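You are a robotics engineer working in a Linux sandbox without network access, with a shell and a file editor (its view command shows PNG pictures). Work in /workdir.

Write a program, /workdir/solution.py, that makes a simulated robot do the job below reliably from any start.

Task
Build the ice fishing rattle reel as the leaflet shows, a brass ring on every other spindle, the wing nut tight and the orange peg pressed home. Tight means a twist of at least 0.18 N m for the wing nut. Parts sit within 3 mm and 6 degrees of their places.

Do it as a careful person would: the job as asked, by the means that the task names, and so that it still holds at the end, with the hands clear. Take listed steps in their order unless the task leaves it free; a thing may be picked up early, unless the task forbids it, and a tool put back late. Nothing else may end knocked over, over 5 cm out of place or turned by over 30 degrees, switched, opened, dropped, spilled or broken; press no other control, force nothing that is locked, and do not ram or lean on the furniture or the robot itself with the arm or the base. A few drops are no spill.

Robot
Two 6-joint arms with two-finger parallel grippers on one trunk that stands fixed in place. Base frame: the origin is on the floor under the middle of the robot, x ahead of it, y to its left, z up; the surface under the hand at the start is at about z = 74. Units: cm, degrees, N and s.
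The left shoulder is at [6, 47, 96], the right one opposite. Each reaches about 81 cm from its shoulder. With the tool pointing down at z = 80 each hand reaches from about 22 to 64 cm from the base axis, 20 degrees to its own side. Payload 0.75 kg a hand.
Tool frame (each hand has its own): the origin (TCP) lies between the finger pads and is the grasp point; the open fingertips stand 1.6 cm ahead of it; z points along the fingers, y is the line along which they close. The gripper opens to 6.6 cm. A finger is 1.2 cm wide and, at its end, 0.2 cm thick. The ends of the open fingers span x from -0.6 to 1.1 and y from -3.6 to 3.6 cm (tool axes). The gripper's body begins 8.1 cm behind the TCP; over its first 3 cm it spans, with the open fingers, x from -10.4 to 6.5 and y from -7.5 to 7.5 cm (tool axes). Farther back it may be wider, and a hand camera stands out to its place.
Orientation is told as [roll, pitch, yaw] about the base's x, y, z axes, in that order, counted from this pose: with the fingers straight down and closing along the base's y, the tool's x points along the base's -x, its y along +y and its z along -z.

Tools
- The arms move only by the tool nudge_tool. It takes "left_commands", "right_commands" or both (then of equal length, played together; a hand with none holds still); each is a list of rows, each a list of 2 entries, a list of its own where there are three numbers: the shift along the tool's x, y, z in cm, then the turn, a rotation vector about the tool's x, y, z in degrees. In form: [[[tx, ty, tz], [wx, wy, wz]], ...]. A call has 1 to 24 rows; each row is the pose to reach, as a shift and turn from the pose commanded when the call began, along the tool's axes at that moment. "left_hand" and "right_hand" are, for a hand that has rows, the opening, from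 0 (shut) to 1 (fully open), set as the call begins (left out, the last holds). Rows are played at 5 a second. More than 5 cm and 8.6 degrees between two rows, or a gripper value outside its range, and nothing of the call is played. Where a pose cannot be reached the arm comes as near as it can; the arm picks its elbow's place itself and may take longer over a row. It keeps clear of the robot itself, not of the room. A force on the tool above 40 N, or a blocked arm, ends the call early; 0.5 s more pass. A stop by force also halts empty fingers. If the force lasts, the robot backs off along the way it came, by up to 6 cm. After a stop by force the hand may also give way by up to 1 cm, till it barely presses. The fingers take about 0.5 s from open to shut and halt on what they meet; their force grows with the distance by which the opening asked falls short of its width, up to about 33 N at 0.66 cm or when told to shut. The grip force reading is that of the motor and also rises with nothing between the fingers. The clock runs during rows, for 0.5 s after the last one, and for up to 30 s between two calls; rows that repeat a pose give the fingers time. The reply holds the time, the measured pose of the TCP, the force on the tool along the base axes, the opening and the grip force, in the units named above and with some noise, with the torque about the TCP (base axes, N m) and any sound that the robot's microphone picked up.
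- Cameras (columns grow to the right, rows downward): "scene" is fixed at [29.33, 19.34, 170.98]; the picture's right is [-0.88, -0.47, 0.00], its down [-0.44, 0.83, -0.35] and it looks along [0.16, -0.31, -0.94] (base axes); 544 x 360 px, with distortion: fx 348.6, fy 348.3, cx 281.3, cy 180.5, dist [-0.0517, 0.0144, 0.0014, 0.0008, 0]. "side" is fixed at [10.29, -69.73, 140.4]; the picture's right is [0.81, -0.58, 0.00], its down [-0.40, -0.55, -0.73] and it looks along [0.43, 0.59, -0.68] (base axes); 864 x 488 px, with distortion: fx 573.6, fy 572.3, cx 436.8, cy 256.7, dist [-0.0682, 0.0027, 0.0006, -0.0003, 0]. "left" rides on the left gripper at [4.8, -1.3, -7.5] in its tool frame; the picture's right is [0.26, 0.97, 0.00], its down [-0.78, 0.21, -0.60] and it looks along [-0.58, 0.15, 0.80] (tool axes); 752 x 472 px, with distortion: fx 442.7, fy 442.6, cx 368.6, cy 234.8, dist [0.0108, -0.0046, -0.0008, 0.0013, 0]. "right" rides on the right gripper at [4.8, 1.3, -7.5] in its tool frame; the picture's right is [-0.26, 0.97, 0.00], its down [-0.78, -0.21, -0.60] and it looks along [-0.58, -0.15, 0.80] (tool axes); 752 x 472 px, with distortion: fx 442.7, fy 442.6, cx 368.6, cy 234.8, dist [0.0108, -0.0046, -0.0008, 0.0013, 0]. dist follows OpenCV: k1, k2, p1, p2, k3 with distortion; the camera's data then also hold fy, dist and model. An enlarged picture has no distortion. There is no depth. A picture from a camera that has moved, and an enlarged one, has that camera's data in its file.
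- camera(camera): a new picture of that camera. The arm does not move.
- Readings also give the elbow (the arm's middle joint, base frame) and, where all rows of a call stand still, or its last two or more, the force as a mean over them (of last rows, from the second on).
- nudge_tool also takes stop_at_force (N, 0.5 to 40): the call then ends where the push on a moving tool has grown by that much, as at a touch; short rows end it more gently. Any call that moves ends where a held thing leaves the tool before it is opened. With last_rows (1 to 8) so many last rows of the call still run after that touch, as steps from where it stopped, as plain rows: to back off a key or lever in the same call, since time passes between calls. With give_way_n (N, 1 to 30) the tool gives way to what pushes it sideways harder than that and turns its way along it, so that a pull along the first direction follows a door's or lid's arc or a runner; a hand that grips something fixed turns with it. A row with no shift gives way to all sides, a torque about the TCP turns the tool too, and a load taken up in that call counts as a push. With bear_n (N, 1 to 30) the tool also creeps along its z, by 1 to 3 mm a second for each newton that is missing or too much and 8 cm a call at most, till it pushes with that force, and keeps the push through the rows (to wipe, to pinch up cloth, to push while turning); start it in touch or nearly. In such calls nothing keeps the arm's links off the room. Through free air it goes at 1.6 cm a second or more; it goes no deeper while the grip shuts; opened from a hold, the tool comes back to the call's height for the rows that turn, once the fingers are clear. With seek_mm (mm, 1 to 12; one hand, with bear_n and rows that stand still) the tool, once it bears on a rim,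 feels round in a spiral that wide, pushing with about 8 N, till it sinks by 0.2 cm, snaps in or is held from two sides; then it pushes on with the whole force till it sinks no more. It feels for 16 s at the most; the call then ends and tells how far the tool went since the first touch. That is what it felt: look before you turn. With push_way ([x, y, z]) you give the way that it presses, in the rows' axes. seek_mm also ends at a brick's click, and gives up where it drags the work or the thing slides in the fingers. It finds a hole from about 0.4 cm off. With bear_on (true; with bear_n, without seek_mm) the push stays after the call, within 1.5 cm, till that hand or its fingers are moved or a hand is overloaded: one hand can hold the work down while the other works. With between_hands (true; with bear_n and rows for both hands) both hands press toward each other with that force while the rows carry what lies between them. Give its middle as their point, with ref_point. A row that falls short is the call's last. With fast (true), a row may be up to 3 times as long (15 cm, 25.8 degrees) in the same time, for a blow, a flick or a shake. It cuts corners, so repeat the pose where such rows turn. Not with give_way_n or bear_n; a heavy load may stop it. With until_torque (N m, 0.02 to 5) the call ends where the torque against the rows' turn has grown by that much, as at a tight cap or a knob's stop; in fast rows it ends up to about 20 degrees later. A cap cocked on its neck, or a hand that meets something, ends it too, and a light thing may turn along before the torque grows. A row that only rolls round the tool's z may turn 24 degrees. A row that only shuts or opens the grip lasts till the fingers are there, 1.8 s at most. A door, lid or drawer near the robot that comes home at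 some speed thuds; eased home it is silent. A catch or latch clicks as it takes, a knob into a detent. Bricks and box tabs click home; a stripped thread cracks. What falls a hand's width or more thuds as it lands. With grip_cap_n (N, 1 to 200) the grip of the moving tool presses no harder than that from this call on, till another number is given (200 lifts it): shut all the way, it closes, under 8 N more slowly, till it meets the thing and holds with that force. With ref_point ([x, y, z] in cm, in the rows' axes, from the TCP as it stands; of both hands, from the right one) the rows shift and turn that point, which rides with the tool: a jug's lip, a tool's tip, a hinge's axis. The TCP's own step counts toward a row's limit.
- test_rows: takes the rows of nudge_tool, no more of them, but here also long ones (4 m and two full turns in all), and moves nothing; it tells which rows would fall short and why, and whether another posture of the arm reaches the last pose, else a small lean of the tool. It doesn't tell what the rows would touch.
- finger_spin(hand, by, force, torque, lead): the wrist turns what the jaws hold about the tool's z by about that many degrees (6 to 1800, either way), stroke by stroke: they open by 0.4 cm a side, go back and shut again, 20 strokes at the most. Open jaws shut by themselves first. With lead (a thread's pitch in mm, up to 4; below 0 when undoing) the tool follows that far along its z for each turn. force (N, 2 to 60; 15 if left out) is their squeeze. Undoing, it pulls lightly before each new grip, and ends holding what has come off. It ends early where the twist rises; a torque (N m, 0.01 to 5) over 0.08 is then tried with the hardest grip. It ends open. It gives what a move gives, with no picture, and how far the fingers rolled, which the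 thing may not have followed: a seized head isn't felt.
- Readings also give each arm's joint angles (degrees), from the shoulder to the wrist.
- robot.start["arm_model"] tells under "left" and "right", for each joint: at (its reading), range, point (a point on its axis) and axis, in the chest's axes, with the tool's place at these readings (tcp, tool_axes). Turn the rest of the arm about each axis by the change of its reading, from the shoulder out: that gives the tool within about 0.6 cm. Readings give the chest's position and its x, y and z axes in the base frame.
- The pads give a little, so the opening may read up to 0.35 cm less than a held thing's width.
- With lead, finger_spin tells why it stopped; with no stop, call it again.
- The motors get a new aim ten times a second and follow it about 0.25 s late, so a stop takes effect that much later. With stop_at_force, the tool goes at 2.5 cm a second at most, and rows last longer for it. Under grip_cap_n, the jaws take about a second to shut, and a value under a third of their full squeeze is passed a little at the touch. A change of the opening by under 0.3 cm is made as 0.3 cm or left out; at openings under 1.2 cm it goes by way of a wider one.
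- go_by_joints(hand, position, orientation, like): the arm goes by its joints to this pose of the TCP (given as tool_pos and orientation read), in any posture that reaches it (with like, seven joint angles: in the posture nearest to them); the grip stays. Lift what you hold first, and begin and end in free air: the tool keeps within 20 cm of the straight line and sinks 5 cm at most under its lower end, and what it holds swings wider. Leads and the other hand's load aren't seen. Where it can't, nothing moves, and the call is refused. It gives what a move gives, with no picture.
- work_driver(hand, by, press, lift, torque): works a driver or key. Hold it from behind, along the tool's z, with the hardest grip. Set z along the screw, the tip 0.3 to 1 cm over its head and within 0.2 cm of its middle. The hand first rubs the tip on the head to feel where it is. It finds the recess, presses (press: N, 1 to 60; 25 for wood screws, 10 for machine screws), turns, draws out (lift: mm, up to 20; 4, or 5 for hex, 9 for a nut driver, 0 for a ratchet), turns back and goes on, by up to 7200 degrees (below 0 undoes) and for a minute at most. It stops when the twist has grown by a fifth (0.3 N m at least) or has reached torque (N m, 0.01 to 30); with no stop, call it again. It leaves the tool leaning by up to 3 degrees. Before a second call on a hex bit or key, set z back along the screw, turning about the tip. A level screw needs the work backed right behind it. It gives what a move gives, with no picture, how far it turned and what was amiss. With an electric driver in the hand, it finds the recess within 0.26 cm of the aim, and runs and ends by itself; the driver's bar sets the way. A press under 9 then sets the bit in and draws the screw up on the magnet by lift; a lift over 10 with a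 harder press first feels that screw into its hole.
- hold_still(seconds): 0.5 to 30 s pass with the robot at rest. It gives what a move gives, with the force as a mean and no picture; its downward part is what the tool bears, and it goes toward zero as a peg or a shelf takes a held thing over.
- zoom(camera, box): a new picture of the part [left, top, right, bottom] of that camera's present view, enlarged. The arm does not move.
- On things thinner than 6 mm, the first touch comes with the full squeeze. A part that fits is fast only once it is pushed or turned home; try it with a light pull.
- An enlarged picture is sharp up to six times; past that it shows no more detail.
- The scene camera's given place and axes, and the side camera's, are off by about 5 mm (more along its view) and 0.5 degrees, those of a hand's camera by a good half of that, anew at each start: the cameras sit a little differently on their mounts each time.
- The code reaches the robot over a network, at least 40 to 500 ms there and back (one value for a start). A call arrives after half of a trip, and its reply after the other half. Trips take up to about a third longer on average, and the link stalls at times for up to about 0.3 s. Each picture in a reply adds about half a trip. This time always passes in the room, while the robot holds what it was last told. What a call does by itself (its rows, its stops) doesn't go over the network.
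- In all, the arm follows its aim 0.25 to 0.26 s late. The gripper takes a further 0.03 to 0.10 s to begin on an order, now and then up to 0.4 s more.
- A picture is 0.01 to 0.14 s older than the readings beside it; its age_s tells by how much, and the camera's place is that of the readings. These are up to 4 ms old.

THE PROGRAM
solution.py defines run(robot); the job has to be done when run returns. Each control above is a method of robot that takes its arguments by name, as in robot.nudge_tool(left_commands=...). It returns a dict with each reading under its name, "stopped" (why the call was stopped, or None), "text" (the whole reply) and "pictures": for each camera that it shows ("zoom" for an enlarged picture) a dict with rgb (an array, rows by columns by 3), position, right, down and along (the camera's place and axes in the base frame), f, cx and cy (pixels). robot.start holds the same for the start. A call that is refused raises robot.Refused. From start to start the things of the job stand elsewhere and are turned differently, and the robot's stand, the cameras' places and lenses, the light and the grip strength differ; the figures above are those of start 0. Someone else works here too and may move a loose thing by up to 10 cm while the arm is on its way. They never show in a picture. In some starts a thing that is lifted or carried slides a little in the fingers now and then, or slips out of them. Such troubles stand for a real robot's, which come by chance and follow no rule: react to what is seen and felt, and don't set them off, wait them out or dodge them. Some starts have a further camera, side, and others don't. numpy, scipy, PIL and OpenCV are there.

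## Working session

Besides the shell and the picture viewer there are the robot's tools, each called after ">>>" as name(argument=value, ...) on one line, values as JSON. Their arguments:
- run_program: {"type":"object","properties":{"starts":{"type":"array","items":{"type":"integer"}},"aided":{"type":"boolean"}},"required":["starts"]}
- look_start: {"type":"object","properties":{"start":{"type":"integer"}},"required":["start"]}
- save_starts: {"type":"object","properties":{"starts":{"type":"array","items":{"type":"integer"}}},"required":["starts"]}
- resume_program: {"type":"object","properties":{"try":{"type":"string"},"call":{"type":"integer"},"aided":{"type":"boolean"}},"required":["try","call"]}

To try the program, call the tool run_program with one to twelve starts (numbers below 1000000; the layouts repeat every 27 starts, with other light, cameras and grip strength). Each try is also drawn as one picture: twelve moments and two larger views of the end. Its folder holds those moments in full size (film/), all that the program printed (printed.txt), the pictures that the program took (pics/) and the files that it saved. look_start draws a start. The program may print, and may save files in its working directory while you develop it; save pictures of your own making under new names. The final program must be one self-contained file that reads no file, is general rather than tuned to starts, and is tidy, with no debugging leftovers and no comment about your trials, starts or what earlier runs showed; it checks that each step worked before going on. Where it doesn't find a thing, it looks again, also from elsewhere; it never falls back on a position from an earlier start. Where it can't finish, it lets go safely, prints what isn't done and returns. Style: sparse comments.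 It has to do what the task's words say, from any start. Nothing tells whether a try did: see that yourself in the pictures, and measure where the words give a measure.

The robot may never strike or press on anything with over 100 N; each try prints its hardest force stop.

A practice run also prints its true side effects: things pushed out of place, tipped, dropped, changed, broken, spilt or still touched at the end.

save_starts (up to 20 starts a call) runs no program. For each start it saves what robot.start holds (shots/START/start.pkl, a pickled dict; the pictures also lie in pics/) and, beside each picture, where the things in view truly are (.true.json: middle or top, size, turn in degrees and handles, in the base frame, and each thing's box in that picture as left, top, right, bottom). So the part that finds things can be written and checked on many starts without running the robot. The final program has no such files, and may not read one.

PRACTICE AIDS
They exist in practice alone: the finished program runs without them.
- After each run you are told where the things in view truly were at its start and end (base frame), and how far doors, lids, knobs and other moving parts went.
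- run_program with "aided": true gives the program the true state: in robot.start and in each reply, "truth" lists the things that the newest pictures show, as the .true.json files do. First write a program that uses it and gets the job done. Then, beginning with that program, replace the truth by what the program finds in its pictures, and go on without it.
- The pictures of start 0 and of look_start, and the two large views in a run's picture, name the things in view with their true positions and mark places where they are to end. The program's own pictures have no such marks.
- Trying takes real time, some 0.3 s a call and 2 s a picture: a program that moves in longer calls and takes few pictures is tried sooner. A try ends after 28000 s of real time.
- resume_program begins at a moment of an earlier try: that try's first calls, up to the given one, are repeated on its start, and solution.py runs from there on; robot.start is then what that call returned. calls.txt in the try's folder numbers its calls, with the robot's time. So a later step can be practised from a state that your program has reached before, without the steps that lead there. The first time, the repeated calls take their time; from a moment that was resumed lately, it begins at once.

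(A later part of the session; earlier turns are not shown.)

```bash
cd /workdir; cat src/40_arm.py src/50_bench.py src/55_survey.py
```

```text
# ---------------------------------------------------------------- arms

UPPER_ARM, FOREARM, WRIST, BEND = 30.58, 30.0, 19.97, 11.23 * DEG
LOWEST = np.array([-120, -60, 20, -150, 14, -168]) * DEG
HIGHEST = np.array([120, 68, 150, 150, 120, 168]) * DEG
FINGERS_DOWN = np.diag([-1., 1, -1])


def forward(q):
    """The tool's pose from the shoulder."""
    turn = rz(q[0])
    fore = turn @ ry(q[1] + q[2])
    R = fore @ rz(q[3]) @ ry(q[4]) @ rz(q[5])
    return pose(turn @ ry(q[1] + BEND)[:, 2] * UPPER_ARM + fore[:, 2] * FOREARM + R[:, 2] * WRIST, R)


def backward(T):
    w = T[:3, 3] - WRIST * T[:3, 2]
    d, line = np.linalg.norm(w), np.arctan2(np.hypot(w[0], w[1]), w[2])
    a = np.arccos(np.clip((UPPER_ARM ** 2 + d * d - FOREARM ** 2) / (2 * UPPER_ARM * d), -1, 1))
    b = np.arccos(np.clip((FOREARM ** 2 + d * d - UPPER_ARM ** 2) / (2 * FOREARM * d), -1, 1))
    M = (rz(bearing(w)) @ ry(line + b)).T @ T[:3, :3]
    return np.array([bearing(w), line - a - BEND, a + b + BEND, np.arctan2(M[1, 2], M[0, 2]),
                     np.arccos(np.clip(M[2, 2], -1, 1)), np.arctan2(M[2, 1], -M[2, 0])])


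def loads(q):
    """Gravity's torque on each joint, roughly from -1 to 1."""
    upper, s, c = np.sin(q[1] + BEND), np.sin(q[1] + q[2]), np.cos(q[1] + q[2])
    hand = s * np.cos(q[4]) + c * np.cos(q[3]) * np.sin(q[4])
    return np.array([0, .55 * upper + .35 * s + .1 * hand, .78 * s + .22 * hand, -s * np.sin(q[3]) * np.sin(q[4]),
                     c * np.sin(q[4]) + s * np.cos(q[3]) * np.cos(q[4]), 0])


def margin(q):
    """How far a posture is from the joints' limits, a stretched elbow and a straight wrist."""
    return min((q - LOWEST).min(), (HIGHEST - q).min(), q[2] - 36 * DEG)


class Arm:
    """One arm. q is what its joints read; at() is where the tool truly is, as far as the filter knows."""
    DOUBT = np.r_[np.array([1, 1, 1, 2, 2, 2, .6, .6, .8, .8]) * DEG, .2, .12, .08, .2]
    SAG = np.array([0, 1.45, .62, .4, .2, 0]) * DEG
    PLAY = np.array([[.12, .35, .35, .24, .22, .25], [0, .65, 0, 0, 0, 0]]) * DEG
    STIFFNESS = np.array([16000, 16000, 16000, 2000, 2000, 2000])

    def __init__(self, robot, side, belief, pair):
        self.robot, self.side, self.belief, self.pair = robot, side, belief, pair
        self.sign = 1 if side == 'left' else -1
        self.shoulder = np.array([6., 47 * self.sign, 96])
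        self.slots = belief.add(len(self.DOUBT))
        belief.loosen(self.slots, self.DOUBT)
        self.trim = np.zeros((2, 6))
        self.take(robot.start)
        self.aim = None
        self.first = Picture(robot.start['pictures'][side])
        self.mount = inv(self.read) @ self.first.T
        self.camera = Frame(belief, self, self.mount, spread(.2, .45, .25, .25))
        self.load, self.snapped = None, False

    def take(self, reply):
        roll, pitch, yaw = np.array(reply[self.side + '_orientation']) * DEG
        self.read = pose(reply[self.side + '_tool_pos'], rz(yaw) @ ry(pitch) @ expm([roll, 0, 0]) @ FINGERS_DOWN)
        self.q = backward(shifted(self.read, -self.shoulder))
        self.width, self.reply = reply[self.side + '_width'], reply

    def error(self, q):
        x = self.belief.x[self.slots]
        return x[:6] + np.r_[0, x[6:10], 0] * loads(q)

    def root(self):
        return self.shoulder + self.belief.x[self.slots[10]] * UP

    def at(self, q=None):
        q = self.q if q is None else q
        return shifted(forward(q + self.error(q)), self.root()) @ pose(self.belief.x[self.slots[11:]])

    def chain(self):
        return list(self.slots)

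    def joints(self, T):
        q = backward(shifted(T @ pose(-self.belief.x[self.slots[11:]]), -self.root()))
        return q - self.error(q - self.error(q))

    def picture(self, box=None):
        if box is None:
            picture = Picture(self.robot.camera(camera=self.side)['pictures'][self.side])
        else:
            picture = Picture(self.robot.zoom(camera=self.side, box=box)['pictures']['zoom'])
        self.q = backward(shifted(picture.T @ inv(self.mount), -self.shoulder))
        return picture

    def anchor(self):
        """Rows count from the commanded pose; this makes that pose known again."""
        self.aim = shifted(forward(self.q + self.lead(self.q, 0)), self.shoulder)
        M = self.aim[:3, :3] @ FINGERS_DOWN
        angles = np.array([np.arctan2(M[2, 1], M[2, 2]), -np.arcsin(M[2, 0]), bearing(M[:, 0])]) / DEG
        with contextlib.suppress(self.robot.Refused):
            self.take(self.robot.go_by_joints(hand=self.side, position=self.aim[:3, 3].tolist(), orientation=angles.tolist(),
                                              like=list(self.reply[self.side + '_joint angles'])))

    def play(self, aims, opening=None, **options):
        """Commands these joint angles, one after another; tells why the arm stopped early, if it did."""
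        last = self.aimed()
        poses = [self.aim]
        for q in aims:
            rolls = np.abs(q - last)[:5].max() < 1e-6
            step = offset(forward(last), forward(q))
            turn = max(np.abs(q - last).max(), np.linalg.norm(step[3:]))
            n = int(max(np.linalg.norm(step[:3]) / 4.7, turn / ((23.5 if rolls else 8.2) * DEG))) + 1
            poses += [shifted(forward(last + (q - last) * k / n), self.shoulder) for k in range(1, n + 1)]
            last = q
        if opening is not None:
            options[self.side + '_hand'] = float(np.clip(opening / FULL_OPENING, 0, 1))
        for i in range(1, len(poses), 24):
            rows = [offset(self.aim, T) for T in poses[i:i + 24]]
            options[self.side + '_commands'] = [[x[:3].tolist(), (x[3:] / DEG).tolist()] for x in rows]
            reply = self.robot.nudge_tool(**options)
            self.aim = poses[i + len(rows) - 1]
            self.snapped |= 'snap' in reply['text']
            stopped = 'out of reach' if 'out of reach' in reply['text'] else reply['stopped']
            for arm in self.pair:
                arm.take(reply)
                if reply['stopped'] or stopped and arm is self:
                    arm.aim = None
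            TRACE('reply', self)
            for arm in self.pair:
                if arm.load and ('left the tool' in reply['text'] or arm.width < .25):
                    part, arm.load = arm.load, None
                    part.lose()
                    raise Trouble(f'the {part.name} slipped out of the fingers')
            if stopped:
                return stopped

    def lead(self, q, way):
        """How far the command must be ahead of joints that move this way, against weight and friction."""
        load = loads(q)
        return self.trim[0] - self.SAG * load + way * (self.PLAY[0] + self.PLAY[1] * np.abs(load) + self.trim[1])

    def follow(self, path, opening=None, free=True, extra=0., **options):
        """Goes along a path of joint readings and eases into its end."""
        if self.aim is None:
            self.anchor()
        way, aims, mark, q0 = np.zeros(6), [], self.q, self.q
        before = path[-2] if len(path) > 1 else self.q
        if np.abs(path[-1] - before).max() > DEG:
            path = path[:-1] + [before + k * (path[-1] - before) for k in (.6, .9, 1)]
        for q in path:
            moved = np.abs(q - mark) > np.array([.03, .05, .06, .1, .1, .15]) * DEG
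            way, mark = np.where(moved, np.sign(q - mark), way), np.where(moved, q, mark)
            aims.append(q + self.lead(q, way))
        aims = list(np.array(aims) + extra)
        stopped = self.play(aims + aims[-1:], opening, **options)
        short = path[-1] - self.q
        TRACE('move', self, q0, path, aims[-1], way, free, stopped)
        if stopped == 'out of reach':
            stopped = self.play(aims[-1:] * 2)
        if free and stopped:
            raise Trouble(f'the {self.side} arm was stopped on its way')
        if free and np.abs(short).max() > 2.5 * DEG:
            self.aim = None
        elif free:
            self.trim += .12 * np.clip(short, -.5 * DEG, .5 * DEG) * [np.abs(way), .5 * way]
        return stopped

    def tip(self):
        return apply(self.at(), FINGERTIP)

    def hang(self, T):
        """How far the load hangs under the fingertips with the tool at this pose."""
        if self.load is None:
            return 0.
        return apply(T, FINGERTIP)[2] - apply(T @ self.load.local(), self.load.shape.skin)[:, 2].min() + .5

    def jacobian(self, point):
        return np.array([apply(self.at(self.q + d), point) - apply(self.at(), point) for d in np.eye(6) * 1e-4]).T / 1e-4

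    def line(self, start, goal, step):
        """Joint readings along a straight line of the tool."""
        x = offset(start, goal)
        n = int(max(np.linalg.norm(x[:3]) / step, np.linalg.norm(x[3:]) / (2.2 * step * DEG))) + 1
        return [self.joints(bump(start, x * k / n)) for k in range(1, n + 1)]

    def glide(self, goal, step=1.5, **options):
        return self.follow(self.line(self.at(), goal, step), **options)

    def aimed(self):
        if self.aim is None:
            self.anchor()
        return backward(shifted(self.aim, -self.shoulder))

    def grip(self, opening, rows=3, **options):
        return self.play([self.aimed()] * rows, opening, **options)

    def roll(self, angle, step, opening=None, wait=0, **options):
        """Turns the last joint alone, after some rows of rest for the fingers."""
        q = self.aimed()
        return self.play([q + a * np.eye(6)[5] for a in [0] * wait + list(spaced(0, angle, step)[1:])], opening, **options)

    def springs(self, force):
        """How far the joints' commands must go on for the fingertips to push with this force."""
        return self.jacobian(FINGERTIP).T @ force / self.STIFFNESS

    def arc(self, q0, q1, floor):
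        """Joint readings from one posture to another, raised where the fingertips would dip under the floor."""
        A, B = self.at(q0), self.at(q1)
        n = int(max(np.abs(q1 - q0).max() / (6 * DEG), np.linalg.norm(A[:3, 3] - B[:3, 3]) / 3.5)) + 1
        path = []
        for k in range(1, n):
            q = q0 + (q1 - q0) * k / n
            for _ in range(3):
                tip = apply(self.at(q), FINGERTIP) - self.shoulder
                q[1] -= max(floor - self.shoulder[2] - tip[2], 0) / max(np.hypot(tip[0], tip[1]), 20)
            path.append(q)
        return path + [q1]


# ---------------------------------------------------------------- the bench and what is on it

class Bench:
    def __init__(self, robot):
        self.robot, self.belief = robot, Filter()
        self.arms, self.things = [], []
        self.arms += [Arm(robot, side, self.belief, self.arms) for side in ('left', 'right')]

    def add(self, name):
        self.things.append(Thing(self.belief, KINDS[name]))
        return self.things[-1]

    def cover(self, camera, but=None):
        """All that may hide a thing from a camera, in that camera's frame."""
        solids = [(t.shape, t.at()) for t in self.things if t is not but]
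        solids += [(shape, arm.at() @ T) for arm in self.arms for shape, T in jaws(arm.width)]
        solids += [(shape, arm.at()) for arm in self.arms if arm.slots[0] not in camera.chain() for shape in HOUSING]
        back = inv(camera.at())
        return Group((PLATFORM, back), *[(shape, back @ T) for shape, T in solids])

    def find_fingers(self, arm, picture):
        """The fingers in the picture tell how the camera sits on the hand."""
        tips = Thing(self.belief, Kind('fingers', Group(*jaws(arm.width, [FINGER]))), arm)
        return sight(picture, arm.camera, tips, Group(*[(s, inv(arm.camera.local()) @ T)
                                                       for s, T in jaws(arm.width, [KNUCKLE])]), .3)

    def snapshot(self, arm, things):
        """A picture of the hand's camera, enlarged as far as these things are sure to stay in it."""
        spots = []
        for thing in things:
            T, _, S = self.belief.predict(arm.camera, thing)
            P = apply(T, thing.shape.skin)
            swing = min(3 * np.sqrt(S[5, 5]), 1) * np.linalg.norm(thing.shape.skin[:, :2], axis=1, keepdims=True)
            room = (3 * np.sqrt(np.linalg.eigvalsh(S[:3, :3])[1]) + swing + .4) * arm.first.f[0] / P[:, 2:].clip(4)
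            spots += [arm.first.pixel(P) - room, arm.first.pixel(P) + room]
        size = arm.first.size
        low, high = np.vstack(spots).min(0).clip(0, size), np.vstack(spots).max(0).clip(0, size)
        half = size * max(((high - low) / size).max(), .25) / 2
        if half[0] > .42 * size[0]:
            return arm.picture()
        middle = np.clip((low + high) / 2, half, size - half)
        return arm.picture([int(v) for v in np.r_[middle - half, middle + half]])

    def see(self, arm, *things):
        return self.read(self.snapshot(arm, things), arm.camera, things)

    def shown(self, picture, camera, thing):
        """How much of a thing's outline is in sight; from 1 on it is enough to go by."""
        T = inv(camera.at()) @ thing.at()
        eye = inv(T)[:3, 3]
        full = (~thing.shape.hides(thing.shape.edges(eye)[0], eye)).sum()
        return len(picture.outline(thing.shape, T, self.cover(camera, thing))[0]) / np.clip(.2 * full, 20, 45)

    def twist(self, thing, doubt):
        """A thing may have turned under the parts that sit on it."""
        way = np.zeros(len(self.belief.x))
        way[[t.slots[5] for t in self.things if t.parent is thing]] = -doubt
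        way[thing.slots[5]] = doubt
        self.belief.P += np.outer(way, way)

    def find(self, picture, camera, thing, movable):
        """Looks for a thing where it should be and, if it fits poorly there, where these things may have taken it."""
        cover, before = self.cover(camera, thing), self.belief.P.copy()
        result = match(picture, camera, thing, thing.shape, cover)
        if result[0] < .66 and movable is not None:
            for host in movable:
                host.loosen(host.slack())
            if thing.shape is BASE:
                self.twist(thing, 15 * DEG)
            if sight(picture, camera, thing, cover, max(result[0] + .08, .55)):
                return True
            self.belief.P = before
        return sight(picture, camera, thing, cover, result=result)

    def read(self, picture, camera, things):
        """Finds these things in a picture, the one that shows most first; tells which were found."""
        found, pinned, shown = {}, [], {t: self.shown(picture, camera, t) for t in things}
        for thing in sorted(things, key=lambda t: shown[t] * len(t.shape.skin) ** .5, reverse=True):
            movable = [host for host in thing.hosts()[:1 if thing.name == 'spindle' else None] if host not in pinned]
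            found[thing] = shown[thing] > 1 and self.find(picture, camera, thing, movable if shown[thing] > 1.5 else None)
            pinned += thing.hosts() * bool(found[thing])
        return [found[t] for t in things]


def viewpoint(target, azimuth, tilt, distance, angle=23 * DEG):
    """The tool's pose at which its camera has the target at this distance, just beyond the fingertips."""
    R = facing(azimuth, tilt)
    return pose(target - R @ [4.8 - distance * np.sin(angle), 0, distance * np.cos(angle) - 7.5], R)


# ---------------------------------------------------------------- the view from above

SCALE = 11
NEAR, FAR = np.array([12., -58]), np.array([86., 66])


def from_above(picture, camera, zoom=None):
    """Redraws a picture as if its camera looked straight down, sharpened by enlargements; gives it and its camera."""
    eye = camera.at()[:3, 3]
    y, x = np.meshgrid(np.arange(FAR[1], NEAR[1], -1 / SCALE), np.arange(FAR[0], NEAR[0], -1 / SCALE))
    points = apply(inv(camera.at()), np.stack([x, y, 0 * x + TABLE], -1))
    spots = picture.pixel(points)
    shown = picture.shows(spots) & (np.hypot(x - eye[0], y - eye[1]) < 1.3 * (eye[2] - TABLE))
    plain = sample(picture.rgb, spots) * shown[..., None].astype('u1')
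    rgb = plain.copy()
    if zoom:
        size = picture.size / min(6, SCALE * np.median(points[..., 2]) / picture.f[0])
        for box in tiles(spots[shown & (x > 17) & (x < 75)][::37], size, picture.size):
            tile = zoom(box)
            uv = tile.pixel(points)
            inside = tile.shows(uv, 1) & shown
            fine = sample(tile.rgb, uv)[inside]
            if len(fine):
                rgb[inside] = (fine * np.median((plain[inside] + 1.) / (fine + 1.), axis=0)).clip(0, 255)
    view = Picture(dict(rgb=rgb, position=eye, right=[0, -1, 0], down=[-1, 0, 0], along=[0, 0, -1],
                        f=SCALE * (eye[2] - TABLE), cx=SCALE * (FAR[1] - eye[1]), cy=SCALE * (FAR[0] - eye[0])))
    return view, Seat(camera, inv(camera.at()) @ view.T)


def tiles(spots, size, limit):
    """Overlapping boxes of one size that cover these pixels."""
    step = size - 10
    for v in np.arange(spots[:, 1].min(), spots[:, 1].max(), step[1]):
        row = spots[(spots[:, 1] >= v) & (spots[:, 1] <= v + step[1]), 0]
        for u in np.arange(row.min(), row.max(), step[0]):
            corner = np.clip([u - 5, v - 5], 0, limit - size)
            yield [int(c) for c in np.r_[corner, corner + size]]


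def colours(picture):
    """For each colour, from 0 to 1, how much each pixel stands out from the bench in that way."""
    def ramp(v, low, high):
        return np.clip((v - low) / (high - low), 0, 1)
    level = np.log(cv2.GaussianBlur(picture.rgb, (0, 0), .8).astype('f4') + 6)
    ground = cv2.medianBlur(cv2.resize(picture.rgb, None, fx=1 / 8, fy=1 / 8, interpolation=cv2.INTER_AREA), 31)
    light = (level - np.log(cv2.resize(ground, level.shape[1::-1]).astype('f4') + 6)).mean(2)
    r, g, b = cv2.split(level - np.median(level[picture.rgb.any(2)], axis=0))
    plain = 1 - ramp(r - b, .12, .3)
    slope = np.linalg.norm(np.dstack([cv2.Sobel(picture.tone, -1, k, 1 - k) for k in (0, 1)]), axis=2) / 8
    glints = ramp(cv2.GaussianBlur(slope, (0, 0), 1.5), 5, 14)
    return {'tan': 1 - plain, 'red': ramp(r - g, .3, .55), 'green': ramp(g - r, .08, .25),
            'white': plain * ramp(light, .1, .25), 'black': plain * ramp(-light, .22, .5),
            'steel': glints, 'brass': glints * (1 - .35 * plain)}


def silhouette(picture, points):
    mask, uv = np.zeros(picture.size[::-1], 'u1'), picture.pixel(points[points[:, 2] > 2])
    return cv2.fillConvexPoly(mask, cv2.convexHull(uv.round().astype('i4')), 1) if len(uv) else mask


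def on_bench(picture, uv, height=0.):
    """The points at this height that show in these pixels of the view from above."""
    depth = picture.T[2, 3] - TABLE - height
    return apply(picture.T, np.insert((np.asarray(uv) - picture.centre) / picture.f, 2, 1, axis=-1) * depth)


def find_leaflet(picture):
    """The pose of the middle of the leaflet's foot."""
    blue = cv2.blur(picture.rgb[..., 2], (3, 3))
    far = blue[:len(blue) // 3]
    paper = blue > (np.percentile(far, 95) + np.median(blue[blue > 0])) / 2
    paper = cv2.morphologyEx(paper.astype('u1'), cv2.MORPH_CLOSE, np.ones((7, 7)))
    paper = cv2.morphologyEx(paper, cv2.MORPH_OPEN, np.ones((5, 5)))
    outlines = cv2.findContours(paper, cv2.RETR_EXTERNAL, cv2.CHAIN_APPROX_SIMPLE)[0]
    hull = cv2.convexHull(max(outlines, key=lambda c: cv2.contourArea(c) * (c[:, 0, 1].min() < len(far))))
    corners = on_bench(picture, cv2.approxPolyDP(hull, .8 * SCALE, True)[:, 0])
    a, b = max(zip(corners, np.roll(corners, -1, axis=0)), key=lambda side: side[1][1] - side[0][1])
    return upright(*(a + b)[:2] / 2, TABLE, bearing(b - a) - np.pi / 2)


def find_edge(picture):
    """How far ahead of the robot the bench begins."""
    slope = np.linalg.norm(picture.tone[4:] - picture.tone[:-4], axis=2)[:, 27 * SCALE:-24 * SCALE]
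    slope = np.median(cv2.dilate(slope, np.ones((7, 1))), axis=1)
    x = FAR[0] - (np.arange(len(slope)) + 5) / SCALE
    return np.r_[x[(x < 34) & (slope > 9 + 1.3 * np.median(slope))], 16][0]


def likely_places(picture, stain, shape, period, count):
    """The poses on the bench at which the shape's footprint is most filled and least surrounded by its colour."""
    low = shape.skin[shape.skin[:, 2] < 3.3]
    size, height = np.linalg.norm(low[:, :2], axis=1).max(), low[:, 2].max() * .7
    step = 1 if size < 2.5 else 2 if size < 5 else 4
    stain = cv2.resize(stain, None, fx=1 / step, fy=1 / step, interpolation=cv2.INTER_AREA)
    r, rim = int((size + 1.2) * SCALE / step), int(.9 * SCALE / step)
    turns = spaced(0, period, min(1.2 / size, .4))[:-1] if period else [0.]
    scores = []
    for a in turns:
        inner = np.zeros((2 * r + 1, 2 * r + 1), 'f4')
        cv2.fillConvexPoly(inner, cv2.convexHull(np.round(r - (low @ rz(a).T)[:, 1::-1] * SCALE / step).astype('i4')), 1)
        outer = cv2.dilate(inner, cv2.getStructuringElement(cv2.MORPH_ELLIPSE, (2 * rim + 1,) * 2)) - inner
        scores.append(cv2.filter2D(stain, -1, inner / inner.sum() - outer / outer.sum()))
    score, ways, places = np.max(scores, 0), np.argmax(scores, 0), []
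    while len(places) < count and score.max() > .15:
        v, u = np.unravel_index(score.argmax(), score.shape)
        x, y, _ = on_bench(picture, (np.array([u, v]) + .5) * step - .5, height)
        places.append(upright(x, y, TABLE, turns[ways[v, u]]))
        cv2.circle(score, (int(u), int(v)), max(r // 3, int(2 * SCALE / step)), 0, -1)
    return places


class Surveyor(Bench):
    def __init__(self, robot):
        super().__init__(robot)
        self.scene = Frame(self.belief, None, Picture(robot.start['pictures']['scene']).T, spread(.5, 1, .5, .5))
        self.leaflet = self.edge = self.cage = None
        counts = {'disc': 2, 'ring': 3, 'spindle': 6}
        self.parts = {name: [self.add(name) for _ in range(counts.get(name, 1))] for name in KINDS}
        self.holders = self.base, self.rack, self.tray = [self.parts[name][0] for name in ('reel arm', 'rack', 'tray')]
        for spindle, T in zip(self.parts['spindle'], RACK_SEATS):
            spindle.put(self.rack, T, spread(.1, .02, 1.5, 0))
        for name, T in TRAY_SEATS.items():
            self.parts[name][0].put(self.tray, T, spread(.15, .02, .1, 0))
        for thing in self.things:
            thing.home = thing.parent and Seat(thing.parent, thing.local())

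    def loose(self):
        return [t for t in self.things if t.parent is None]

    def whole(self, thing):
        """The shape of a thing with all that sits on it."""
        return Group(*[(t.shape, inv(thing.at()) @ t.at()) for t in self.things if thing in t.hosts()])

    def glance(self, view, camera, thing):
        """The arguments for finding a thing, with all on it, in a view from above."""
        shape, back = self.whole(thing), inv(camera.at())
        uv = view.pixel(apply(back @ thing.at(), shape.skin))
        near = [t for t in self.things if thing not in t.hosts() and np.linalg.norm(t.place() - thing.place()) < 25]
        return dict(picture=view.crop((uv.min(0) + uv.max(0)) / 2, np.ptp(uv, axis=0) / 2 + 5 * SCALE), camera=camera,
                    thing=thing, shape=shape, cover=Group(*[(t.shape, back @ t.at()) for t in near]))

    def locate(self, view, camera, stains, thing):
        """Looks for a lost thing all over the bench, save where other things are."""
        back = inv(camera.at())
        taken = (~view.rgb.any(2)).astype('u1')
        taken[int((FAR[0] - self.edge + 3) * SCALE):] = 1
        solids = [(t.shape.skin, t.at()) for t in self.things if not t.lost()] + [(LEAFLET.points, self.leaflet.at())]
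        solids += [(PLATFORM.points, np.eye(4))]
        solids += [(shape.points, arm.at() @ T) for arm in self.arms for shape, T in jaws(arm.width)]
        for points, T in solids:
            taken |= silhouette(view, apply(back @ T, points))
        stain = stains[thing.kind.colour] * (1 - cv2.dilate(taken, np.ones((9, 9))))
        shape, best = self.whole(thing), (.75, None)
        for lie in thing.kind.lies:
            period = thing.period if lie is STANDING else np.pi if thing.shape.reversible else 2 * np.pi
            turn = 0 if not period else 30 if period < 2 else 60 / np.ptp(shape.skin, axis=0).max() ** .7
            for T in likely_places(view, stain, Group((shape, lie)), period, 5):
                thing.put(None, T, spread(.6, .02, .1, turn), lie)
                score, found = match(**self.glance(view, camera, thing))
                if score > .5:
                    fill = cv2.mean(stain, silhouette(view, apply(found[1], shape.skin)))[0]
                    TRACE('note', '    ', thing.name, T[:2, 3], round(fill, 2), round(score, 2), level=1.5)
                    if fill > .3 and score + .4 * fill > best[0]:
                        T = camera.at() @ found[1] @ inv(lie)
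                        best = score + .4 * fill, (upright(*T[:2, 3], TABLE, yaw_of(T)), spread(1, .02, .1, min(turn, 9)), lie)
        if best[1]:
            thing.put(None, *best[1])
        if not (best[1] and sight(**self.glance(view, camera, thing), least=.4)):
            thing.lose()

    def locate_lost(self, view, camera):
        stains = colours(view)
        for thing in self.loose():
            if thing.lost():
                self.locate(view, camera, stains, thing)

    def take_stock(self):
        """Finds all loose things with the scene camera: first where they were, else anywhere."""
        view, camera = from_above(Picture(self.robot.camera(camera='scene')['pictures']['scene']), self.scene,
                                  lambda box: Picture(self.robot.zoom(camera='scene', box=box)['pictures']['zoom']))
        if self.leaflet is None:
            self.leaflet, self.edge = Seat(self.scene, inv(self.scene.at()) @ find_leaflet(view)), find_edge(view)
        for thing in self.loose():
            if not thing.lost():
                thing.loosen(spread(.3, 0, 0, 2 if thing.period or thing.lying() else 0))
                if not sight(**self.glance(view, camera, thing), least=.58):
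                    thing.lose()
        self.locate_lost(view, camera)
        TRACE('stock', self, view, camera)
        return view, camera
```

```bash
cd /workdir; cat src/60_plan.py
```

```text
# ---------------------------------------------------------------- choosing grasps and places

FLOOR = TABLE + 14.5
DETOUR = 7
SPIN, ACROSS = 15 * DEG, (-1, 0, 1, 11, 12, 13)
TILTS = np.array([0, 10, 20, 28, 35, 41, 46, -10, -20, -30, -40]) * DEG
SLANTS = np.array([52, 44, 36, 28, 16, 0, -16, -30, -42]) * DEG
ROLLS = np.array([0, 12, -12, 22, -22]) * DEG
HOUSING_CORNERS = np.vstack([block.corners for block in HOUSING])
HOUSING_EDGES = np.vstack([block.points[::4] for block in HOUSING])

# Hold: the tool's pose in a part's frame, the part's width there, and how much wider the fingers open.
# Target: the goal's frame, how the part lies in it, the turn after which the goal is the same, the height at which
# the part meets its seat, and the heights from which it may be let go.
Hold = collections.namedtuple('Hold', 'T width cost room', defaults=[1.4])
Target = collections.namedtuple('Target', 'T lie period entry drops', defaults=(STANDING, 0, 0, [0]))
Plan = collections.namedtuple('Plan', 'cost arm hold turn drop')


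class Obstacles:
    """The things near a place, as points that the gripper has to stay clear of."""

    def __init__(self, bench, place, but=(), more=()):
        skins = [apply(T, shape.skin) for shape, T in [(t.shape, t.at()) for t in bench.things if t not in but] + list(more)]
        skins = [P[np.linalg.norm((P - place)[:, :2], axis=1) < 24] for P in skins]
        skins = [P for P in skins if len(P)] + [np.zeros((1, 3))]
        self.points, self.starts = np.vstack(skins), np.cumsum([0] + [len(P) for P in skins[:-1]])
        self.leaflet = bench.leaflet.at()

    def cost(self, T, width):
        P = apply(inv(T), self.points)
        P[:, 1] = np.abs(P[:, 1])
        body = np.min([block.distance(P) for block in HOUSING], axis=0)
        P[:, 1] -= width / 2
        fingers = np.minimum(FINGER.distance(P), KNUCKLE.distance(P))
        body = np.r_[np.minimum.reduceat(body, self.starts), apply(T, HOUSING_CORNERS)[:, 2].min() - TABLE,
                     clearance(self.leaflet, T, width) - .5]
        fingers = np.minimum.reduceat(fingers, self.starts)
        if body.min() < .5 or fingers.min() < .08:
            return np.inf
        return (np.maximum(2 - body, 0) ** 2).sum() + 6 * (np.maximum(.7 - fingers, 0) ** 2).sum()


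def clearance(leaflet, T, width):
    """How far the gripper is from the leaflet and from the robot's own platform."""
    points = np.vstack([HOUSING_EDGES] + [apply(J, shape.corners) for shape, J in jaws(width)])
    return min(LEAFLET.distance(apply(inv(leaflet) @ T, points)).min(), PLATFORM.distance(apply(T, points)).min())


def strain(arm, *poses):
    """A cost for the postures of these poses; infinite where the arm cannot take them well."""
    Q = [arm.joints(T) for T in poses]
    least = min(margin(q) for q in Q)
    if least < 1.5 * DEG:
        return np.inf
    return 3 * max(1 - least / (14 * DEG), 0) ** 2 + .25 * Q[0][3] ** 2 + .1 * Q[0][5] ** 2


def lying_holds(thing):
    """Across the part, slanted so that it can be stood up and rolled for more reach, or by its ends."""
    radius, length, T = thing.lie[2, 3], 2 * abs(thing.lie[0, 3]), thing.at()
    ways = [(turn, way * tilt, roll, max(thing.kind.grip + .25, length / 2), thing.kind.width, (tilt - 40 * DEG) ** 2 + 14 * roll ** 2)
            for turn, way in ((np.pi, 1), (0, -1)) for tilt in SLANTS for roll in ROLLS if abs(roll) + abs(tilt) / 4 < 27 * DEG]
    if thing.shape is not NUT and length < FULL_OPENING - 1.2:
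        ways += [(turn * DEG, k * SPIN, 0, length / 2, length, 4) for turn in (90, -90) for k in range(-3, 4)]
    for turn, tilt, roll, along, width, cost in ways:
        R = expm(roll * T[:3, 2]) @ facing(bearing(T[:, 2]) + turn, tilt)
        depth = radius - .15 - .5 * abs(R[2, 0]) - (width / 2 + .4) * abs(R[2, 1])
        cost += 30 * (R[:, 1] @ T[:3, 1]) ** 2 * (thing.shape is NUT)
        yield Hold(inv(T) @ pose(apply(T, along * UP) - R[:, 2] * depth / R[2, 2] - R @ FINGERTIP, R), width, cost)


def standing_holds(thing):
    """From all sides and at many tilts.

    Only across the tray's ridge can the fingertips reach under a part's foot, and only between fingers that close
    along its tail does the reel arm hang level.
    """
    width, height = thing.kind.width, max(thing.kind.grip, .1)
    grips = [(spin, width, height, 0) for spin in range(24)]
    if thing.parent is not None and thing.parent.shape is TRAY:
        grips = [(spin, width, thing.kind.grip, 0) if spin in ACROSS else (spin, width, height, 6) for spin in range(24)]
    if thing.shape is NUT:
        grips = [(spin, width, height, 0) for spin in (6, 18)] + [(spin, BOSS, height, 1.5) for spin in ACROSS]
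    if thing.shape is BASE:
        grips = [(spin + k, width, z, (z - height) / 2 + .5 * k * k) for spin in (6, 18) for k in range(-2, 3)
                 for z in (height, 9.4, 11.5, 12.2)]
    for (spin, width, height, cost), tilt in itertools.product(grips, TILTS):
        R = facing(spin * SPIN, tilt)
        yield Hold(pose((height + .5 * abs(np.sin(tilt))) * UP - R @ FINGERTIP, R), width, cost + 2 * (tilt - 15 * DEG) ** 2)


def holds(thing):
    """The ways to take a thing as it rests now, the handiest first."""
    ways = list(lying_holds(thing) if thing.lying() else standing_holds(thing))
    return sorted(ways + [hold._replace(cost=hold.cost + 3, room=.6) for hold in ways], key=lambda hold: hold.cost)


def backed(T, distance):
    return T @ pose((0, 0, -distance))


def aloft(T, hang=0.):
    return shifted(T, max(FLOOR + hang - apply(T, FINGERTIP)[2], 0) * UP)


def stand_off(thing):
    return 9. if thing.name in ('disc', 'reel arm') else 5.


def pick_cost(arm, thing, hold, around):
    T = thing.at() @ hold.T
    if T[2, 2] > -.5:
        return np.inf
    view = backed(T, stand_off(thing))
    cost = hold.cost + strain(arm, T, view, aloft(view), aloft(T, thing.kind.grip))
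    for step in (T, backed(T, 2.5), view, shifted(T, 2.5 * UP), shifted(T, 6 * UP)):
        cost += around.cost(step, hold.width + hold.room) * (1 if step is T else .2) if cost < np.inf else 0
    return cost


def easiest_pick(bench, thing, but=(), more=(), arms=None):
    around, best = Obstacles(bench, thing.place(), [thing, *but], more), np.inf
    for hold, arm in itertools.product(holds(thing), bench.arms if arms is None else arms):
        if hold.cost < best - 1:
            best = min(best, pick_cost(arm, thing, hold, around))
    return best


def picks(bench, thing, around):
    """The ways to have a thing in hand as (cost, arm, hold), the best first."""
    if isinstance(thing.parent, Arm):
        yield 0, thing.parent, Hold(inv(thing.local()), thing.parent.width, 0)
        return
    known = []
    for hold, arm in itertools.product(holds(thing), bench.arms):
        while known and known[0][0] <= hold.cost:
            yield known.pop(0)
        cost = pick_cost(arm, thing, hold, around) + .3 * (arm is not bench.busy) + bench.dislike(thing, arm, hold)
        bisect.insort(known, (cost, arm, hold), key=lambda pick: pick[0])
    yield from known


def put_cost(arm, T, width, hang, target, around):
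    """Gives the cost of letting a thing go from the tool's pose T, and from how high that is best done."""
    cost, drops = strain(arm, T, aloft(shifted(T, (target.entry + 3) * UP), hang)), target.drops
    if cost == np.inf:
        return cost, 0
    heights = np.r_[drops, spaced(drops[-1], max(target.entry, drops[-1]) + 2, 2)[1:]]
    costs = np.array([around.cost(shifted(T, h * UP), width + .9) for h in heights])
    return min((cost + costs[k:].max() + .35 * h, h) for k, h in enumerate(drops))


def easiest_puts(bench, thing, target, but=(), more=()):
    """For each arm, the least cost of putting a thing in its place from one of its handiest holds."""
    around = Obstacles(bench, target.T[:3, 3], [thing, *but], more)
    poses = [(target.T @ pose(R=rz(k * SPIN)) @ hold.T, hold.width) for hold in holds(thing)[:4] for k in range(24)]
    return {arm: min(put_cost(arm, T, width, thing.kind.grip, target, around)[0] for T, width in poses) for arm in bench.arms}


def prospects(bench, thing, target, but=(), more=()):
    """Gives the cost of putting a thing in its place from where a double of it lies, if need be by way of the bench."""
    arms = [arm for arm, cost in easiest_puts(bench, thing, target, but, more).items() if cost < 4]

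    def prospect(double):
        direct = plan(bench, double, target, [thing, *but], more).cost
        return direct if direct < DETOUR else min(direct, DETOUR + easiest_pick(bench, double, [thing, *but], more, arms))
    return prospect


def plan(bench, thing, target, but=(), more=()):
    """The best arm, hold, turn about the goal's axis and height of release; no arm if there is no way."""
    here = Obstacles(bench, thing.place(), [thing, *but], more)
    there = Obstacles(bench, target.T[:3, 3], [t for t in bench.things if thing in t.hosts()] + list(but), more)
    best, known = Plan(np.inf, None, None, 0, 0), {}
    for first, arm, hold in picks(bench, thing, here):
        if first >= best.cost:
            break
        for turn in np.arange(0, 2 * np.pi - .01, target.period or SPIN):
            T = target.T @ pose(R=rz(turn)) @ target.lie @ hold.T
            key = arm.side, hold.width, tuple(T.round(3).ravel())
            if key not in known:
                known[key] = put_cost(arm, T, hold.width, thing.kind.grip, target, there)
            if first + known[key][0] < best.cost:
                best = Plan(first + known[key][0], arm, hold, turn, known[key][1])
    TRACE('planned', thing, best)
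    return best


def grid(bench, step):
    x, y = np.meshgrid(np.arange(bench.edge + 3, 58, step), np.arange(-50, 50, step))
    return np.c_[x.ravel(), y.ravel(), 0 * x.ravel() + TABLE]


def gaps(points, shape, T):
    """How far each point is from the shape, seen from above."""
    return cKDTree(apply(T, shape.skin)[:, :2]).query(points[..., :2])[0]


def reaches(bench, points):
    return [np.linalg.norm((points - arm.shoulder)[..., :2], axis=-1) for arm in bench.arms]


def over(value, limit):
    return np.maximum(value - limit, 0)


def sites(bench):
    """Poses for the reel arm, the best first: both arms reach it, one of them upright, and there is room around it."""
    base = bench.base
    axles = np.vstack([base.place(), grid(bench, 1.)])
    left, right = reaches(bench, axles)
    near = np.minimum(left, right)
    cost = .12 * over(near, 52) ** 2 + .04 * over(left, 62) ** 2 + .05 * over(right, 59) ** 2
    effort = 5 if bench.cage else 1.5
    cost += effort * (np.arange(len(axles)) > 0) + .02 * np.linalg.norm(axles - base.place(), axis=1)
    usable = (near < 56.5) & (left < 69) & (right < 66.5) & (axles[:, 0] > max(bench.edge + 4.5, 27))
    axles, turns = axles[usable], np.arange(-8, 9) * SPIN
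    along = np.array([heading(yaw_of(base.at()) + a) for a in turns])
    spine = axles[:, None, None] + np.linspace(0, 15, 6)[:, None] * along[:, None]
    half_width = np.linspace(6, 2.2, 6)
    cost = cost[usable, None] + .5 * turns ** 2 + effort * ((turns != 0) & (np.flatnonzero(usable) == 0)[:, None])
    tail = spine[:, :, -1]
    cost += over(max(bench.edge + 5, 27.5), tail[..., 0]) ** 2 + 9 * over(5, LEAFLET.distance(apply(inv(bench.leaflet.at()), tail)))
    fetch = np.array(reaches(bench, bench.parts['peg'][0].place()))
    cost += np.min([.1 * over(r, 59) ** 2 + min(.1 * over(f, 58) ** 2, 4) for r, f in zip(reaches(bench, tail), fetch)], axis=0)
    for thing in bench.things:
        if base in thing.hosts() or thing.lost():
            continue
        gap = gaps(spine, thing.shape, thing.at())
        room, to_axle = (gap - half_width).min(-1), gap[..., 0]
        if thing in (bench.rack, bench.tray):
            cost += 40 * over(1.2, room) + .3 * over(2.5, room)
        elif thing.parent is not None:
            cost += .06 * over(12, to_axle) ** 2
        else:
            crowding = .25 * over(3, room) ** 2 + .05 * over(11, to_axle) ** 2
            cost += np.where(room < 1.3, 4 if thing.name == 'disc' else 1.6, np.minimum(crowding, 1.6))
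    for k in np.argsort(cost, axis=None)[:2000]:
        i, j = np.unravel_index(k, cost.shape)
        if cost[i, j] < 25:
            yield cost[i, j], pose(axles[i], rz(bearing(along[j])))


def spots(bench, thing, site):
    """Free places away from the reel's site as (cost, the arm that brings the thing, pose), the best first."""
    points = grid(bench, 2.)
    size = thing.shape.radius if thing.name == 'disc' else 2.5
    others = [(t.shape, t.at()) for t in bench.things if t is not thing] + [(FINISHED, site)]
    room = np.min([gaps(points, shape, T) for shape, T in others], axis=0) - size
    room = np.minimum(room, np.minimum(LEAFLET.distance(apply(inv(bench.leaflet.at()), points)) - size - 3,
                                       2 * (points[:, 0] - max(bench.edge, 22) - size)))
    common = .15 * over(7, room) ** 2 + 99 * (room < 1.5) + over(np.abs(points[:, 1]), 42)
    common += .05 * over(18 + size, np.linalg.norm(points - site[:3, 3], axis=1)) ** 2
    common += .03 * np.linalg.norm(points - thing.place(), axis=1)
    found = []
    for (bring, near), (fetch, far) in itertools.product(zip(bench.arms, reaches(bench, points)), repeat=2):
        cost = common + .015 * (far - 43) ** 2 + .06 * over(near, 56) ** 2
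        for _ in range(3):
            k = cost.argmin()
            found.append((cost[k], bring, pose(points[k], rz(bearing(fetch.shoulder - points[k])))))
            cost += 99 * (np.linalg.norm(points - points[k], axis=1) < 7)
    return sorted((spot for spot in found if spot[0] < 99), key=lambda spot: spot[0])
```

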